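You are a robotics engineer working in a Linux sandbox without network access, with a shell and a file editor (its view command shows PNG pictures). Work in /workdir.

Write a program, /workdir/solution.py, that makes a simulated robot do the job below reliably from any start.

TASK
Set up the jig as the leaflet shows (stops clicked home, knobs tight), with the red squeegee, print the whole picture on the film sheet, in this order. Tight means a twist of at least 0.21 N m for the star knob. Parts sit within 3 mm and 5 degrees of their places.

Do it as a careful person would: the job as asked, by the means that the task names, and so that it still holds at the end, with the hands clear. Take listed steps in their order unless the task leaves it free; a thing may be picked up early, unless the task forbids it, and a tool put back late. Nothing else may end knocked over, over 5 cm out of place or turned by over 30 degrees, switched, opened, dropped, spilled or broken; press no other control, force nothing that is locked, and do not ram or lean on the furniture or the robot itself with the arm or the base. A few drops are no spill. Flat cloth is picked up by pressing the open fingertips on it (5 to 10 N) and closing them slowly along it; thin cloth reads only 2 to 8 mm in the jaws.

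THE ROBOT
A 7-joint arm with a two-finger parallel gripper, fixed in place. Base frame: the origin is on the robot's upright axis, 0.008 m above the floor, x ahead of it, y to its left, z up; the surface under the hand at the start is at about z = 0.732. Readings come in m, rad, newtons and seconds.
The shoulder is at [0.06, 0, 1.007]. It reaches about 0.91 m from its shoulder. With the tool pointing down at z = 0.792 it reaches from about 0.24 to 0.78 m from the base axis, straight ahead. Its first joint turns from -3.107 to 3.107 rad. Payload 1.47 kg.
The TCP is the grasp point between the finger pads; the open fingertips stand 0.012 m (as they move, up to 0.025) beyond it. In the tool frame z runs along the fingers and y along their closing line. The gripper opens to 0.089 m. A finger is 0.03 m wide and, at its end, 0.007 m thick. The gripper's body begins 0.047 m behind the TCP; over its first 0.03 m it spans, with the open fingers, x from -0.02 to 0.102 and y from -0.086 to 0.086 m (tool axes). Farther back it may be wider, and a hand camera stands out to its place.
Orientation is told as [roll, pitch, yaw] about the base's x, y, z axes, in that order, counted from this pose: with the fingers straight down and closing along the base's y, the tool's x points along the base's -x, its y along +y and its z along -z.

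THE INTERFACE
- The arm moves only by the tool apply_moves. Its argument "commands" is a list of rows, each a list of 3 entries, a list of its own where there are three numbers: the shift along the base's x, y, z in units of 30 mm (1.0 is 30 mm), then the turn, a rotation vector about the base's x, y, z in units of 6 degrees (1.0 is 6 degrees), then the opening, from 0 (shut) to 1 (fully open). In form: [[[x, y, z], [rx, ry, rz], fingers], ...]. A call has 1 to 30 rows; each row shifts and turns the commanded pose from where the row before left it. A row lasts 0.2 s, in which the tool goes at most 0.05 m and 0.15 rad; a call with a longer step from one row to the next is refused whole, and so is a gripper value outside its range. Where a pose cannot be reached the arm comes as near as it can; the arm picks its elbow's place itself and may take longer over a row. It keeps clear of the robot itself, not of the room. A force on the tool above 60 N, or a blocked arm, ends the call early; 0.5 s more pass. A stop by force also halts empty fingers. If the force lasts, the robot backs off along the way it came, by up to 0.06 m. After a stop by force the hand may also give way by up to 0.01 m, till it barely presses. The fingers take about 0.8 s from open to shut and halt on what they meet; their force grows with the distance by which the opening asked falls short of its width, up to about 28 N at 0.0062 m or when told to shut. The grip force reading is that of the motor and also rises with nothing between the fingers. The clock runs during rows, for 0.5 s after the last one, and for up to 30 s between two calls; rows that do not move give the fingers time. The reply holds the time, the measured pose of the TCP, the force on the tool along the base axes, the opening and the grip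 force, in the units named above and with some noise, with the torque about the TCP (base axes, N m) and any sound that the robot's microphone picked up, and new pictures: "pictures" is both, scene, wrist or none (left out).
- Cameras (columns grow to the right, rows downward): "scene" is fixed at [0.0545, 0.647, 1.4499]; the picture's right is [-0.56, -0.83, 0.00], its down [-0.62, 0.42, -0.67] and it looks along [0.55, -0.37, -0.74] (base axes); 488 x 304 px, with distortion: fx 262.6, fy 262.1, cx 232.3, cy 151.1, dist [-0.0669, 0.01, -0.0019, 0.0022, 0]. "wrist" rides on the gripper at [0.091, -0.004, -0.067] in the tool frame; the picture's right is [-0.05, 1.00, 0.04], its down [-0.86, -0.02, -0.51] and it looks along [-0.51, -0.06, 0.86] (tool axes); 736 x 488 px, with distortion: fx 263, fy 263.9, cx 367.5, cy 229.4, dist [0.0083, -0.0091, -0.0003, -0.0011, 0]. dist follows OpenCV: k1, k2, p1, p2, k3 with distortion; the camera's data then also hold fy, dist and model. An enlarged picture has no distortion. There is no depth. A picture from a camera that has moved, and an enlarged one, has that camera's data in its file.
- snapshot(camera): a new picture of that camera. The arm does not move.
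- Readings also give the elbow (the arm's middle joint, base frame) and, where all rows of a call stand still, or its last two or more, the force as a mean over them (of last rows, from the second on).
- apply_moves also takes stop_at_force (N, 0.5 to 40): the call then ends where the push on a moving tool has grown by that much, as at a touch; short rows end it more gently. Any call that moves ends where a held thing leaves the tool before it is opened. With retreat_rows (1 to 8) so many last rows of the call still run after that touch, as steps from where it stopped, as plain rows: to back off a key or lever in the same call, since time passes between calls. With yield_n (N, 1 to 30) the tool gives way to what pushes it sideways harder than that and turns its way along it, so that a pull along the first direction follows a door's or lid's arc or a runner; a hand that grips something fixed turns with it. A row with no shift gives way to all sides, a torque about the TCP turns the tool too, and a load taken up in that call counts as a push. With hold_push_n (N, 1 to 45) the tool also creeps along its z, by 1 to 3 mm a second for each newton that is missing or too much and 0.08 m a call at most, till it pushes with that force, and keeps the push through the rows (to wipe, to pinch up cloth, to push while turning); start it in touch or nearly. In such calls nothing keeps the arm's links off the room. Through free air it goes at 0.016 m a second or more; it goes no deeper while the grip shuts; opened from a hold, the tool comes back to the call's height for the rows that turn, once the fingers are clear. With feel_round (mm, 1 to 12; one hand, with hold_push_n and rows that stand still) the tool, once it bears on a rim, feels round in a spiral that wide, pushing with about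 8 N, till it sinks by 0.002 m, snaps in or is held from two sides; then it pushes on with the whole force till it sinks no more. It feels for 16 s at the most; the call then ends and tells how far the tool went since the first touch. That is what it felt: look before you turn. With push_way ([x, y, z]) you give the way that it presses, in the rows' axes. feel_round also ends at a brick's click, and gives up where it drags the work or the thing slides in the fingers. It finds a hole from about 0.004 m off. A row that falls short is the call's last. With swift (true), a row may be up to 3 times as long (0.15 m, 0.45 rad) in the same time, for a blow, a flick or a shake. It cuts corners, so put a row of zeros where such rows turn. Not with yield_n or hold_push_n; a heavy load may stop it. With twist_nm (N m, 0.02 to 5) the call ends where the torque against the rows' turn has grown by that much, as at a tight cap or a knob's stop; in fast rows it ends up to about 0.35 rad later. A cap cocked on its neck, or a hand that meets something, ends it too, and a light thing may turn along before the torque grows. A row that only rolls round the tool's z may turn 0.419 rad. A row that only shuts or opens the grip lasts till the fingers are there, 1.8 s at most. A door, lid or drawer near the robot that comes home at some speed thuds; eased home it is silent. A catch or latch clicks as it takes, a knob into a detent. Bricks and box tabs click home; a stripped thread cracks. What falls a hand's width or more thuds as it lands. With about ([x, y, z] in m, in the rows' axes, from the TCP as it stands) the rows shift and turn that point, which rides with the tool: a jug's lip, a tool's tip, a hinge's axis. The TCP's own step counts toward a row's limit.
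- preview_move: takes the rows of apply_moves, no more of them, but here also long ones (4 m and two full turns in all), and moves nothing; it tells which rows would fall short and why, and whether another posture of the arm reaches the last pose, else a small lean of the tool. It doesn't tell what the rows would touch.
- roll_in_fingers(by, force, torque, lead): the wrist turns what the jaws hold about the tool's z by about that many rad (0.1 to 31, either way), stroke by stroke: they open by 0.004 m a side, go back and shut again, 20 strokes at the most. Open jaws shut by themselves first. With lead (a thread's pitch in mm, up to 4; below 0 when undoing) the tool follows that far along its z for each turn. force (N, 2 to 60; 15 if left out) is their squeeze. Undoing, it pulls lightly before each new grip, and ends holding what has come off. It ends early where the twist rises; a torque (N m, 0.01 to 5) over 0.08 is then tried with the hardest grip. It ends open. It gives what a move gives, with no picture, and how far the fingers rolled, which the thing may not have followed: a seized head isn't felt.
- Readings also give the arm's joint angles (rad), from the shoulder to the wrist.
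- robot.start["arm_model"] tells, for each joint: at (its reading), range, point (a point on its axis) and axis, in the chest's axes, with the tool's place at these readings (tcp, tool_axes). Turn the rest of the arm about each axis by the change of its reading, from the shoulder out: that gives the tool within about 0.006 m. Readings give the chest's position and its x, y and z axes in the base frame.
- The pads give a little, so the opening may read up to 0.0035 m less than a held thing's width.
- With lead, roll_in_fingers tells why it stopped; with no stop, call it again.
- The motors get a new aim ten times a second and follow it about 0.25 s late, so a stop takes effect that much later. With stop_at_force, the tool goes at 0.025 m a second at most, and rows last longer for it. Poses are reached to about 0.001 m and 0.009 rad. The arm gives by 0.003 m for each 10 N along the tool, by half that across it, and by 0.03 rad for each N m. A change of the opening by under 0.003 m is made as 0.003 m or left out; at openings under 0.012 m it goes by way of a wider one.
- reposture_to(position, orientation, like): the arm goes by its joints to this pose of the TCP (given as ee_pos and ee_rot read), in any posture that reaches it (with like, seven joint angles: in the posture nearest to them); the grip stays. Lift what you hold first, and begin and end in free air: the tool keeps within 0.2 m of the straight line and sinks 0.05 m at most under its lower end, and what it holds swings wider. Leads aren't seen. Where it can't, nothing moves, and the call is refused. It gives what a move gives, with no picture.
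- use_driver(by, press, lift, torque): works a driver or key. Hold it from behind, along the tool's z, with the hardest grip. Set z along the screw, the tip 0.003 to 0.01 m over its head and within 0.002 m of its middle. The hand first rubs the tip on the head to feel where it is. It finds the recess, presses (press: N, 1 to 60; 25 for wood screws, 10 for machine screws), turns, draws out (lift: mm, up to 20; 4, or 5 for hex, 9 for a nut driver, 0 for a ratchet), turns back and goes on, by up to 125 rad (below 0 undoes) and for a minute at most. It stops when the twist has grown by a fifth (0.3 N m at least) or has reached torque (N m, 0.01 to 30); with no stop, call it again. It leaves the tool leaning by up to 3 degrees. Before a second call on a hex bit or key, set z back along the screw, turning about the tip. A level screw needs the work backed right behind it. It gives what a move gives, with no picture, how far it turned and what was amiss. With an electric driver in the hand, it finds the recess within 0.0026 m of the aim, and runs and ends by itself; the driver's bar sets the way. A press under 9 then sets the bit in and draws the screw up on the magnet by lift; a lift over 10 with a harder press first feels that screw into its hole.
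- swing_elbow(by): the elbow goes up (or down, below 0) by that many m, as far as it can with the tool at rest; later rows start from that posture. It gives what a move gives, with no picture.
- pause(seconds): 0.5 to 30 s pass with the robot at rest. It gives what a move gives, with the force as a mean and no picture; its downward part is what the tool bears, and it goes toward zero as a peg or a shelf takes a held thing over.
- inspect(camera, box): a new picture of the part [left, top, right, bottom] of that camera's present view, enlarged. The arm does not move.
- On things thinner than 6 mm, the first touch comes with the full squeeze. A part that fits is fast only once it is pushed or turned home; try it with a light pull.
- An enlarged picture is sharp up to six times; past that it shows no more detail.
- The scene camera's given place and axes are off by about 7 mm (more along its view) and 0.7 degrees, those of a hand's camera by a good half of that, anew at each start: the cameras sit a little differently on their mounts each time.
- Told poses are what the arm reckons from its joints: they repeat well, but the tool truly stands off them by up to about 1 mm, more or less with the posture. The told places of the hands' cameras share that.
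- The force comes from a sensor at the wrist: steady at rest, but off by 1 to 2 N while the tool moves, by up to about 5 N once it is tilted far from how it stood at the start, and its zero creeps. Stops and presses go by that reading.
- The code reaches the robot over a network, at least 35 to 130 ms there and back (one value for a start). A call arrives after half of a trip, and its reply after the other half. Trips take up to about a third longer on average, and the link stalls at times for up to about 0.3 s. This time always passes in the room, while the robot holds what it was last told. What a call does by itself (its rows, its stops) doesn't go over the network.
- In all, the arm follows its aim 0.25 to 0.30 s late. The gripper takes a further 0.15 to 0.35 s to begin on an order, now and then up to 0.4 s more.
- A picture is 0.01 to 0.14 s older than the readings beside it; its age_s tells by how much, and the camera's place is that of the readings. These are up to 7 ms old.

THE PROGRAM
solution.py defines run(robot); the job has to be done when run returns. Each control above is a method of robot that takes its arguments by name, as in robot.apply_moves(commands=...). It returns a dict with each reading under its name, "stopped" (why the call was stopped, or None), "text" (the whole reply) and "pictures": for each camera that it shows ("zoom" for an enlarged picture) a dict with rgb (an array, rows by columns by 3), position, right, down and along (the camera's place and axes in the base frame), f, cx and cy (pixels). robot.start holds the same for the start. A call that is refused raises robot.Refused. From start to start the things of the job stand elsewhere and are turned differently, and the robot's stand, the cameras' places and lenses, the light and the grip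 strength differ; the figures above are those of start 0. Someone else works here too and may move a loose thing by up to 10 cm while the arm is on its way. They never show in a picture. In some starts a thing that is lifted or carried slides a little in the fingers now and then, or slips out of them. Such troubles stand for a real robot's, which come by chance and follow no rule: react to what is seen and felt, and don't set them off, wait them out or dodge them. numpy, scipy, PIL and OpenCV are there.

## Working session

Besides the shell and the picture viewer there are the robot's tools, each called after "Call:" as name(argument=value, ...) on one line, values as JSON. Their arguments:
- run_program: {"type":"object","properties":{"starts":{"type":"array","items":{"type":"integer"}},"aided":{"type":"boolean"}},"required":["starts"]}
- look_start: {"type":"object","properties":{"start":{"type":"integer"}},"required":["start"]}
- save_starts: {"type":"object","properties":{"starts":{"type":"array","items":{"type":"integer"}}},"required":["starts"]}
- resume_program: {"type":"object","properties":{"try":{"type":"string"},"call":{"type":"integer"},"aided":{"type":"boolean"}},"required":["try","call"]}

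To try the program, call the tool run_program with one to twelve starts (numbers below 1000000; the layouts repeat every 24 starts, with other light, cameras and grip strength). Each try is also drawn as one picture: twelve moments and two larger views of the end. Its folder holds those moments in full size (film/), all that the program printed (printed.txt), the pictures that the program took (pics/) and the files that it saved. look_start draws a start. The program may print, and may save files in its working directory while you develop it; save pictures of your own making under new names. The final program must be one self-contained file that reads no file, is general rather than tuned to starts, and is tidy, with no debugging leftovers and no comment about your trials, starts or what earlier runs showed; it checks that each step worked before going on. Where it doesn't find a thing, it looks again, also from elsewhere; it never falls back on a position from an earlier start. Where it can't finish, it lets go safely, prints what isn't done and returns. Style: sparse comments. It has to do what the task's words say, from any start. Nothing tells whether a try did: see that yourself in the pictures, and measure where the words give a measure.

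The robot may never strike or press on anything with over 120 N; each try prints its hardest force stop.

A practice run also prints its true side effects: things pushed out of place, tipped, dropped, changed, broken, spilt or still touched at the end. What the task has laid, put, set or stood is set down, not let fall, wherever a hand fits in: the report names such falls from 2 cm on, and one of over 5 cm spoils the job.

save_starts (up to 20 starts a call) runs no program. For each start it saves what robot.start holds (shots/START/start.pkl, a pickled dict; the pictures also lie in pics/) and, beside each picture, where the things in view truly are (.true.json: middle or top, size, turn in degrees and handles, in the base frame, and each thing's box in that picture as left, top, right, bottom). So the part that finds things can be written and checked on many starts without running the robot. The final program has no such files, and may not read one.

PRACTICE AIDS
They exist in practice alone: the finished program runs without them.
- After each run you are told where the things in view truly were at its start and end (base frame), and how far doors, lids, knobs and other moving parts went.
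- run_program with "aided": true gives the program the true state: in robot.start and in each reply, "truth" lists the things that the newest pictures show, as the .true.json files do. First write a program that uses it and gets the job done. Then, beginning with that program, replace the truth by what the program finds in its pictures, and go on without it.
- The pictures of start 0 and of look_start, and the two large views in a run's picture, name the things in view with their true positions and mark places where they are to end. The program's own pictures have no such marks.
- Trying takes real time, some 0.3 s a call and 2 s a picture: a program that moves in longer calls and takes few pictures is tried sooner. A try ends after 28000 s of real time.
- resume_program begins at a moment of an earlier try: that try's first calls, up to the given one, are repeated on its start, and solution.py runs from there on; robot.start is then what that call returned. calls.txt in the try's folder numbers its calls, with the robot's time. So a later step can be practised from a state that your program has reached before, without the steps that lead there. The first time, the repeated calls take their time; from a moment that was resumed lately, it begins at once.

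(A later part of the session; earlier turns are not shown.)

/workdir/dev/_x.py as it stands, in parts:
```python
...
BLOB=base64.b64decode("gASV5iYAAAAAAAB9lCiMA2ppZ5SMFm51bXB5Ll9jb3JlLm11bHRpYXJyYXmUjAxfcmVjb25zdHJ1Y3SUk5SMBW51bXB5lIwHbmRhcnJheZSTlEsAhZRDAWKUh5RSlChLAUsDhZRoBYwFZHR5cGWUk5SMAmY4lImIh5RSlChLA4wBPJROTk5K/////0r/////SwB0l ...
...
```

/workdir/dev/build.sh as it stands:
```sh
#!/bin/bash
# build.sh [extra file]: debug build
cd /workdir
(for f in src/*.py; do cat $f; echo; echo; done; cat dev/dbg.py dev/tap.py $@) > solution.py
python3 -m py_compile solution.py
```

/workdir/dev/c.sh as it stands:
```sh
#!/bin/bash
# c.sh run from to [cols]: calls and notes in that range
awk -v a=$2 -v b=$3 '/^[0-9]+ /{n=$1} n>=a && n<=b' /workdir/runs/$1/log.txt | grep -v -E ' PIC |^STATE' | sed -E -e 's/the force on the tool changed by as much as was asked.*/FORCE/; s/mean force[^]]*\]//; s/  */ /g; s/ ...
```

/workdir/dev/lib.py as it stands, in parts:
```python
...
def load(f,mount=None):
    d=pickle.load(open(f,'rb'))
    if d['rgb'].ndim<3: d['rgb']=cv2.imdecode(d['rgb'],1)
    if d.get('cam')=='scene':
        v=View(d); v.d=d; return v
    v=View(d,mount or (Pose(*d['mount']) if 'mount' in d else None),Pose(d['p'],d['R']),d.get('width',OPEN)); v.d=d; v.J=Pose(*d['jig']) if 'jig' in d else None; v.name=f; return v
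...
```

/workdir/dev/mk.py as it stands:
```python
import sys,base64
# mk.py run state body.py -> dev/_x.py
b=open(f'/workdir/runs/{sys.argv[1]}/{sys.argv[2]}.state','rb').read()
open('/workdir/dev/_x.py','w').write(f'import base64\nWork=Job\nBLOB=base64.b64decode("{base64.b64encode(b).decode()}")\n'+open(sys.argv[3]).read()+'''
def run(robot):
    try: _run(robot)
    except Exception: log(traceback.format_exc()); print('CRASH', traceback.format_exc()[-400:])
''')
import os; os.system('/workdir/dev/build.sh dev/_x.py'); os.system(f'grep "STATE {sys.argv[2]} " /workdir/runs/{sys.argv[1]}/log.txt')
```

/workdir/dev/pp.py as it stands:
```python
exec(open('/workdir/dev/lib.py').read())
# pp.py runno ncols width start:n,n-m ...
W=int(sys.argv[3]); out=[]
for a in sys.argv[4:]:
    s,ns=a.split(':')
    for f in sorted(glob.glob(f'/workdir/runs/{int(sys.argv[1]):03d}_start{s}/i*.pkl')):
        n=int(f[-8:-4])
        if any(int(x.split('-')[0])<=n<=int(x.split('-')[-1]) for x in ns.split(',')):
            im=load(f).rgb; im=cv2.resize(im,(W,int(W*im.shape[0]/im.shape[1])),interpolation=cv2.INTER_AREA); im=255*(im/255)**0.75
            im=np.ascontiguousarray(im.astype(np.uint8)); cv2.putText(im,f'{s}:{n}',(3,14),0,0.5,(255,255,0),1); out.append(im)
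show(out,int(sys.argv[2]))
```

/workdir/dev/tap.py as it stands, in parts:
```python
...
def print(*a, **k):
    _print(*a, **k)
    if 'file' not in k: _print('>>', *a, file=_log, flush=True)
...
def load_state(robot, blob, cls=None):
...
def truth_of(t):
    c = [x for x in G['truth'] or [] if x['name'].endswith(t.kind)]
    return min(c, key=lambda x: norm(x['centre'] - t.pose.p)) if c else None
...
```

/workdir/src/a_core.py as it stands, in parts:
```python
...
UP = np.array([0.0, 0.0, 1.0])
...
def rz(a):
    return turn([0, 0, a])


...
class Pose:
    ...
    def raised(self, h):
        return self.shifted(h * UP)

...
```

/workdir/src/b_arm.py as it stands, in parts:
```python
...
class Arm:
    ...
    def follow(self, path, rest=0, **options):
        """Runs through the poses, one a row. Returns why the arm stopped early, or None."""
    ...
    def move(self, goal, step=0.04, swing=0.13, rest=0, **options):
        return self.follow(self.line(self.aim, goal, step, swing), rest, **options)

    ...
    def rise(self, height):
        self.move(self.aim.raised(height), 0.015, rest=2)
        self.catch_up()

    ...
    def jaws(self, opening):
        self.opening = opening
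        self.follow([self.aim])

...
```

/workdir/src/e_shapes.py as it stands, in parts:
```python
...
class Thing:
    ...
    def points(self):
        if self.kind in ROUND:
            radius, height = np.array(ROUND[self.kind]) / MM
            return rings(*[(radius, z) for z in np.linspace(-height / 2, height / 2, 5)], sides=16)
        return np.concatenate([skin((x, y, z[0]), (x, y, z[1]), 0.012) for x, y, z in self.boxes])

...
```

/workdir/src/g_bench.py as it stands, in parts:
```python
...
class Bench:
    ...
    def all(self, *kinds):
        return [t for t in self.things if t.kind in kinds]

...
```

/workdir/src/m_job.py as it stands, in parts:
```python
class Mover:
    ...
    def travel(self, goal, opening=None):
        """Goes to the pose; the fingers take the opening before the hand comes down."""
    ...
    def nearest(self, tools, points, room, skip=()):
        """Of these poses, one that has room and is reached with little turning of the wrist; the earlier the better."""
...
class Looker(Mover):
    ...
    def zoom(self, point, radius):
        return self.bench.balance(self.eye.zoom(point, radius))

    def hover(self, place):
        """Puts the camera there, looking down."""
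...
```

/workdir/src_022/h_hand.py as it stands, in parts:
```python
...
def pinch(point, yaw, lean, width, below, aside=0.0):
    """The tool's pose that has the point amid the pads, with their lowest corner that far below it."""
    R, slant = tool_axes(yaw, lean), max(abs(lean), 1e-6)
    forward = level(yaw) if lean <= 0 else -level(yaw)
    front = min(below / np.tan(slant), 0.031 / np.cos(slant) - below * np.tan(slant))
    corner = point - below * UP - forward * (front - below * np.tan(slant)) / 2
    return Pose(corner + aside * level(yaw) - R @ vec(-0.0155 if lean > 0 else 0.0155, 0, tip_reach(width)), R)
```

```bash
cd /workdir && cat > /tmp/t.py <<'E'
import pickle,glob,sys,numpy as np
for run in sys.argv[1:]:
    print(run); last=None
    for f in sorted(glob.glob(f'/workdir/runs/{run}/i*.pkl')):
        d=pickle.load(open(f,'rb')); p,R=d['jig']; o={}
        for t in d['truth'] or []:
            q=(np.array(t['centre'])-p)@R
            if 'knob' in t['name'] and q[2]>0.03: o[(int(np.sign(q[0])),int(np.sign(q[1])))]=(t['yaw'],round(q[2]*1000,1))
        if o and o!=last: print(' ',f[-8:-4],' '.join(f'{k}:{v[0]},{v[1]}' for k,v in sorted(o.items())))
        last=o
    print([t for t in d['truth'] if 'knob' in t['name']][:1])
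E
python3 /tmp/t.py 027_start2 028_start2 | tr -d '()' | cut -c1-400; dev/c.sh 029_start2 0 999 250 | grep roll_in
```

```text
027_start2
  0003 1, -1:-139.0,751.0
  0339 1, 1:-95.0,54.8
  0357 1, 1:-99.0,48.8
  0377 -1, 1:175.0,54.8 1, 1:-99.0,48.8
  0394 -1, 1:175.0,48.8 1, 1:-99.0,48.8
  0414 -1, 1:175.0,48.8 1, -1:85.0,54.8 1, 1:-99.0,48.8
  0433 -1, 1:175.0,48.8 1, -1:86.0,48.8 1, 1:-99.0,48.8
  0454 -1, -1:-95.0,54.8 -1, 1:175.0,48.8 1, -1:86.0,48.8 1, 1:-99.0,48.8
  0472 -1, -1:-98.0,48.8 -1, 1:175.0,48.8 1, -1:86.0,48.8 1, 1:-99.0,48.8
[{'name': 'star knob', 'centre': [0.517, -0.199, 0.805], 'size': [0.033, 0.029, 0.026], 'yaw': 86.0, 'tilt': 0, 'foot_top_z': [0.792, 0.818]}]
028_start2
  0485 -1, -1:-100.0,48.8 -1, 1:170.0,48.8 1, -1:85.0,48.8 1, 1:-147.0,48.8
  0560 -1, -1:-100.0,48.8 -1, 1:170.0,48.8 1, -1:86.0,48.8 1, 1:-147.0,48.8
[{'name': 'star knob', 'centre': [0.517, -0.199, 0.805], 'size': [0.033, 0.029, 0.026], 'yaw': 86.0, 'tilt': 0, 'foot_top_z': [0.792, 0.818]}]
473 1510s screw roll_in_fingers by=-9 lead=-1.0 force=40 p [85.3 126.6 76.5] F [0.3 0.4 0.] w48.3 g0.1 fingers rolled: -9.006 strokes: 5
479 1576s screw roll_in_fingers by=-9 lead=-1.0 force=40 p [-84.3 127.2 76.6] F [-0. 0.1 0.] w46.1 g0.1 fingers rolled: -9.006 strokes: 5
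485 1640s screw roll_in_fingers by=-9 lead=-1.0 force=40 p [85. -127.3 76.6] F [0.1 0.5 -0.2] w48.3 g0.1 fingers rolled: -9.006 strokes: 5
491 1706s screw roll_in_fingers by=-9 lead=-1.0 force=40 p [-85.1 -126.7 77.] F [0.2 0.3 0.1] w48.0 g0.0 fingers rolled: -9.006 strokes: 6
```

```bash
cd /workdir && cat > /tmp/b2.py <<'E'
def _run(robot):
    w=load_state(robot,BLOB); a=w.arm; J=w.jig; a.aim=a.pose; a.opening=a.width
    for i,knob in list(enumerate(w.bench.all('knob')))[1:3]:
        w.hover(knob.pose.p+0.22*UP); w.zoom(knob.pose.p,0.03); y=np.radians(truth_of(knob)['yaw'])
        tools=[pinch(knob.pose.p+0.0065*UP,y+k*np.pi/3,0,0.03,0.005) for k in range(6)]
        tool=w.nearest(tools,w.hand.points(0.045),0.002,[knob]); w.travel(tool.raised(0.03),0.045); a.move(tool,0.01,rest=1); a.jaws(0); T0=a.torque[2]; out=[]
        for k in range(14):
            a.follow([Pose(a.aim.p,rz(-0.012)@a.aim.R)],2); w.zoom(knob.pose.p,0.03); out.append((round(a.torque[2]-T0,2),truth_of(knob)['yaw']))
            if a.torque[2]-T0>0.3: break
        print(i,round(a.width,4),' '.join(f'{t}:{y}' for t,y in out))
        if i==2: a.move(Pose(a.aim.p,rz(1.0)@a.aim.R),swing=0.05)
        a.jaws(0.045); a.rise(0.03)
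E
python3 dev/mk.py 027_start2 s15 /tmp/b2.py
```

```text
STATE s15 after call 468
```

Call:
resume_program(try="027_start2", call=492, aided=true)

```text
start 2: the program ran to its end; ended at 1502 s after 33 calls; force stops 0; side effects: pj knob0 was turned back after it was tightened; picture: runs/034_start2/film.png
truly, at the start (base frame, m): teal printing screen middle [0.537, 0.339, 0.751], turned 39.0 degrees; brass spacer middle [0.492, -0.337, 0.752], turned -46.0 degrees; brass spacer middle [0.381, -0.273, 0.752], turned 173.0 degrees; brass spacer middle [0.656, -0.199, 0.752], turned -76.0 degrees; brass spacer middle [0.727, -0.367, 0.752], turned -156.0 degrees; clamp bar middle [0.383, -0.445, 0.743], turned -102.0 degrees; clamp bar middle [0.33, -0.59, 0.743], turned -149.0 degrees; register stop middle [0.452, -0.288, 0.746], turned 80.0 degrees; register stop middle [0.63, -0.278, 0.746], turned -53.0 degrees; register stop middle [0.343, -0.356, 0.746], turned -103.0 degrees; star knob middle [0.314, -0.302, 0.751], turned 97.0 degrees; star knob middle [0.506, -0.283, 0.751], turned 164.0 degrees; star knob middle [0.293, -0.237, 0.751], turned -121.0 degrees; star knob middle [0.683, -0.422, 0.751], turned -139.0 degrees; red squeegee middle [0.562, -0.377, 0.795], turned -95.0 degrees; film sheet middle [0.436, -0.065, 0.757], its own corners [[0.333, 0.029, 0.756], [0.319, -0.14, 0.757], [0.538, -0.159, 0.756], [0.553, 0.01, 0.757]], 100% lying open
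truly, at the end (base frame, m): teal printing screen middle [0.444, -0.066, 0.771], turned -95.0 degrees; clamp bar middle [0.455, 0.061, 0.788], turned -95.0 degrees; clamp bar middle [0.434, -0.192, 0.788], turned -95.0 degrees; register stop middle [0.591, -0.138, 0.767], turned 19.0 degrees; register stop middle [0.602, -0.019, 0.767], turned -4.0 degrees; star knob middle [0.517, -0.199, 0.805], turned 141.0 degrees; star knob middle [0.37, 0.068, 0.805], turned 170.0 degrees; star knob middle [0.348, -0.185, 0.805], turned -100.0 degrees; red squeegee middle [0.562, -0.377, 0.795], turned -95.0 degrees; film sheet middle [0.436, -0.065, 0.757], its own corners [[0.333, 0.029, 0.756], [0.319, -0.14, 0.757], [0.538, -0.159, 0.756], [0.553, 0.01, 0.757]], 100% lying open; leaflet middle [0.835, -0.124, 0.871], turned -106.0 degrees
1 0.0291 0.02:170.0 0.32:170.0
2 0.0291 0.24:85.0 0.14:84.0 0.38:84.0
```

```bash
cd /workdir; grep -h -B2 "left the tool" runs/02[247]_*/log.txt | grep -E "^[0-9]+ [0-9]+s" | sed -E 's/ r \[.*\] w/ w/; s/ q \[[^]]*\]//; s/  +/ /g; s/; the comm.*//; s/mean force[^]]*\]//; s/(fit_stop\/)?mount\///' | cut -c1-170; sed -n 18,120p src/c_view.py; python3 dev/pp.py 027 2 600 0:290 0:385 > /dev/null 2>&1; ls runs/027_start0/i02[89]*
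```

```text
136 310s fit_spacer/take command=9 stop_at=6 p [ -46.7 -249.1 17.9] w32.4 g0.1
137 312s fit_spacer/take/jaws command=1 p [ -46.7 -249.1 18. ] w17.5 g28.2 
138 314s fit_spacer/carry/travel command=26 p [ -22.2 -223.3 93. ] w0.0 g22.5 stopped in row 6: the held thing left the tool
240 533s fit_spacer/make_room/take command=9 stop_at=6 p [ 5.5 -273.1 7.5] w31.6 g0.1
241 535s fit_spacer/make_room/take/jaws command=1 p [ 5.5 -273. 7.6] w16.3 g28.2 
242 536s fit_spacer/make_room/set_down/carry/travel command=9 p [ 5.8 -273.9 52.6] w0.0 g22.4 stopped in row 5: the held thing left the tool
104 227s fit_stop/take command=9 stop_at=6 p [-142.5 -238.7 11.8] w30.0 g0.3
105 228s fit_stop/take/jaws command=1 p [-142.4 -238.7 12.1] w15.6 g28.2 
106 234s fit_stop/carry/travel command=30 p [ 87.4 -56.2 71.5] w0.0 g22.2 stopped in row 24: the held thing left the tool
119 251s fit_stop/take command=9 stop_at=6 p [ 29.7 -242.4 11.1] w30.4 g0.1
120 252s fit_stop/take/jaws command=1 p [ 29.6 -242.4 11.1] w16.0 g28.0 
121 258s fit_stop/carry/travel command=30 p [119.8 -57.3 101.4] w0.0 g20.2 stopped in row 24: the held thing left the tool
52 141s fit_stop/take/jaws command=1 p [ -84.3 -222.5 10.8] w15.5 g28.4 
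53 148s fit_stop/carry/travel command=30 p [153.1 38.9 85.3] w15.5 g27.4
54 150s fit_stop/carry/travel command=4 p [153.7 39.1 47.4] w0.0 g22.8  stopped in row 4: the held thing left the tool
256 421s put_round/take command=9 stop_at=6 p [-110.5 -497.2 17.7] w32.4 g0.0
257 422s put_round/take/jaws command=1 p [-110.5 -497.2 17.8] w16.8 g28.4 
258 424s put_round/carry/travel/climb command=3 p [-110.3 -497. 63. ] w0.0 g23.2 stopped in row 3: the held thing left the tool
279 491s put_bar/take/jaws command=1 p [ -65.2 -385.3 7.4] w40.0 g27.3 
280 494s put_bar/carry/travel/climb command=7 p [ -65.2 -385.5 143. ] w40.0 g27.7
281 496s put_bar/carry/travel/glide reposture_to p [ 10.8 102.4 143.8] w4.0 g2.1 stopped: the held thing left the tool
class View:
    """A picture with its camera. The told place of the camera is corrected by `mount`."""

    def __init__(self, picture, mount=None, tool=None, width=OPEN):
        self.rgb = np.asarray(picture["rgb"], np.float32)
        self.size = vec(*self.rgb.shape[1::-1])
        u, _, vt = np.linalg.svd(np.c_[picture["right"], picture["down"], picture["along"]])
        self.told = Pose(picture["position"], u @ vt)
        self.f = vec(picture["f"], picture.get("fy", picture["f"]))
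        self.centre = vec(picture["cx"], picture["cy"])
        self.dist = np.array(picture.get("dist", np.zeros(5)), float)
        self.tool, self.width = tool, width
        self.remount(mount or Pose())

    def remount(self, mount):
        self.pose = self.told * mount
        self.clear = np.ones(self.rgb.shape[:2], np.uint8)
        if self.tool is not None:
            body = box_corners((-0.02, 0.022), (-0.04, 0.04), (-0.045, -0.08))
            for piece in hand_pieces(self.width) + [body]:
                hull = cv2.convexHull(np.round(self.project(self.tool(piece))).astype(np.int32))
                cv2.fillConvexPoly(self.clear, hull, 0)
                cv2.polylines(self.clear, [hull], True, 0, int(self.f[0] * 0.02) + 3)

    def bend(self, xy):
        k1, k2, p1, p2, k3 = self.dist
        x, y = xy[..., 0], xy[..., 1]
        r2 = np.minimum(x * x + y * y, 1.3 * np.sum((self.size / 2 / self.f) ** 2))
        k = 1 + r2 * (k1 + r2 * (k2 + r2 * k3))
        return np.stack([x * k + 2 * p1 * x * y + p2 * (r2 + 2 * x * x),
                         y * k + p1 * (r2 + 2 * y * y) + 2 * p2 * x * y], -1)

    def project(self, points, pose=None):
        q = (pose or self.pose).local(points)
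        xy = q[..., :2] / np.maximum(q[..., 2:], 0.1 * np.abs(q[..., :2]).max(-1, keepdims=True) + 1e-9)
        return self.bend(xy) * self.f + self.centre

    def rays(self, pixels):
        seen = (np.asarray(pixels, float) - self.centre) / self.f
        xy = seen.copy()
        for _ in range(12):
            xy += 0.8 * (seen - self.bend(xy))
        return unit(np.concatenate([xy, np.ones_like(xy[..., :1])], -1) @ self.pose.R.T)

    def on_level(self, pixels, z):
        rays = self.rays(pixels)
        return self.pose.p + rays * ((z - self.pose.p[2]) / np.minimum(rays[..., 2:], -1e-3))

    @staticmethod
    def sample(image, pixels, how=cv2.INTER_LINEAR):
        flat = pixels.reshape(-1, 2).astype(np.float32)
        grid = np.resize(flat, (len(flat) // 512 + 1, 512, 2))
        out = cv2.remap(image, grid, None, how, borderMode=cv2.BORDER_REPLICATE)
        return out.reshape(-1, *image.shape[2:])[:len(flat)].reshape(*pixels.shape[:-1], *image.shape[2:])

    def shows(self, pixels, margin=2):
        inside = np.all((pixels >= margin) & (pixels <= self.size - 1 - margin), -1)
        return inside & (self.sample(self.clear, pixels, cv2.INTER_NEAREST) > 0)

    def plan(self, frame, xs, ys, image=None):
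        """The picture laid flat on the frame's xy plane, indexed [x, y], and where it is valid."""
        x, y = np.meshgrid(xs, ys, indexing="ij")
        pixels = self.project(frame(np.stack([x, y, 0 * x], -1)))
        return self.sample(self.rgb if image is None else image, pixels), self.shows(pixels)

    def find_edges(self, image, pixels, normals, reach):
        """Along each normal, the place within reach where the image drops most steeply, and by how much."""
        step = max(0.5, reach / 40)
        offsets = np.arange(-int(reach / step) - 4, int(reach / step) + 5) * step
        spots = pixels[:, None] + normals[:, None] * offsets[:, None]
        slope = -ndimage.gaussian_filter1d(self.sample(image, spots), 1.6, axis=1, order=1, mode="nearest") / step
        best = 3 + slope[:, 3:-3].argmax(1)
        a, b, c = (slope[np.arange(len(best)), best + k] for k in (-1, 0, 1))
        shift = offsets[best] + step * np.clip(0.5 * (a - c) / np.minimum(a - 2 * b + c, -1e-9), -1, 1)
        found = pixels + normals * shift[:, None]
        good = self.shows(pixels) & self.shows(found, 4) & (b >= a) & (b >= c)
        return found, np.where(good, b, 0.0)

    def edge_normals(self, points, tangents, outward):
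        pixels = self.project(points)
        along = unit(self.project(points + 1e-4 * tangents) - pixels)
        normals = np.c_[along[:, 1], -along[:, 0]]
        return pixels, normals * np.sign(np.sum(normals * (self.project(points + 1e-4 * outward) - pixels), 1))[:, None]


def rectangle_edges(x, y, z, gap=0.004, trim=0.005):
    """Points along a level rectangle's sides, with their tangents and outward directions."""
    corners = np.array([(x[0], y[0], z), (x[1], y[0], z), (x[1], y[1], z), (x[0], y[1], z)], float)
    rows = []
    for a, b in zip(corners, np.roll(corners, -1, 0)):
        t = unit(b - a)
        for s in np.linspace(trim, norm(b - a) - trim, max(3, int(norm(b - a) / gap))):
            rows.append((a + s * t, t, np.cross(t, UP)))
    return np.array(rows)


def robust_fit(misses, x, scale, priors=0):
    """Least squares that heeds outliers little; the last few residuals are priors and keep their weight."""
    for widen in (6, 2, 1):
        weight = 1 / np.hypot(1, misses(x) / (scale * widen))
        weight[len(weight) - priors:] = 1
        x = least_squares(lambda v: misses(v) * weight, x, x_scale="jac", max_nfev=4).x
    return x
runs/027_start0/i0282.pkl
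runs/027_start0/i0283.pkl
runs/027_start0/i0290.pkl
runs/027_start0/i0293.pkl
runs/027_start0/i0296.pkl
runs/027_start0/i0299.pkl
```

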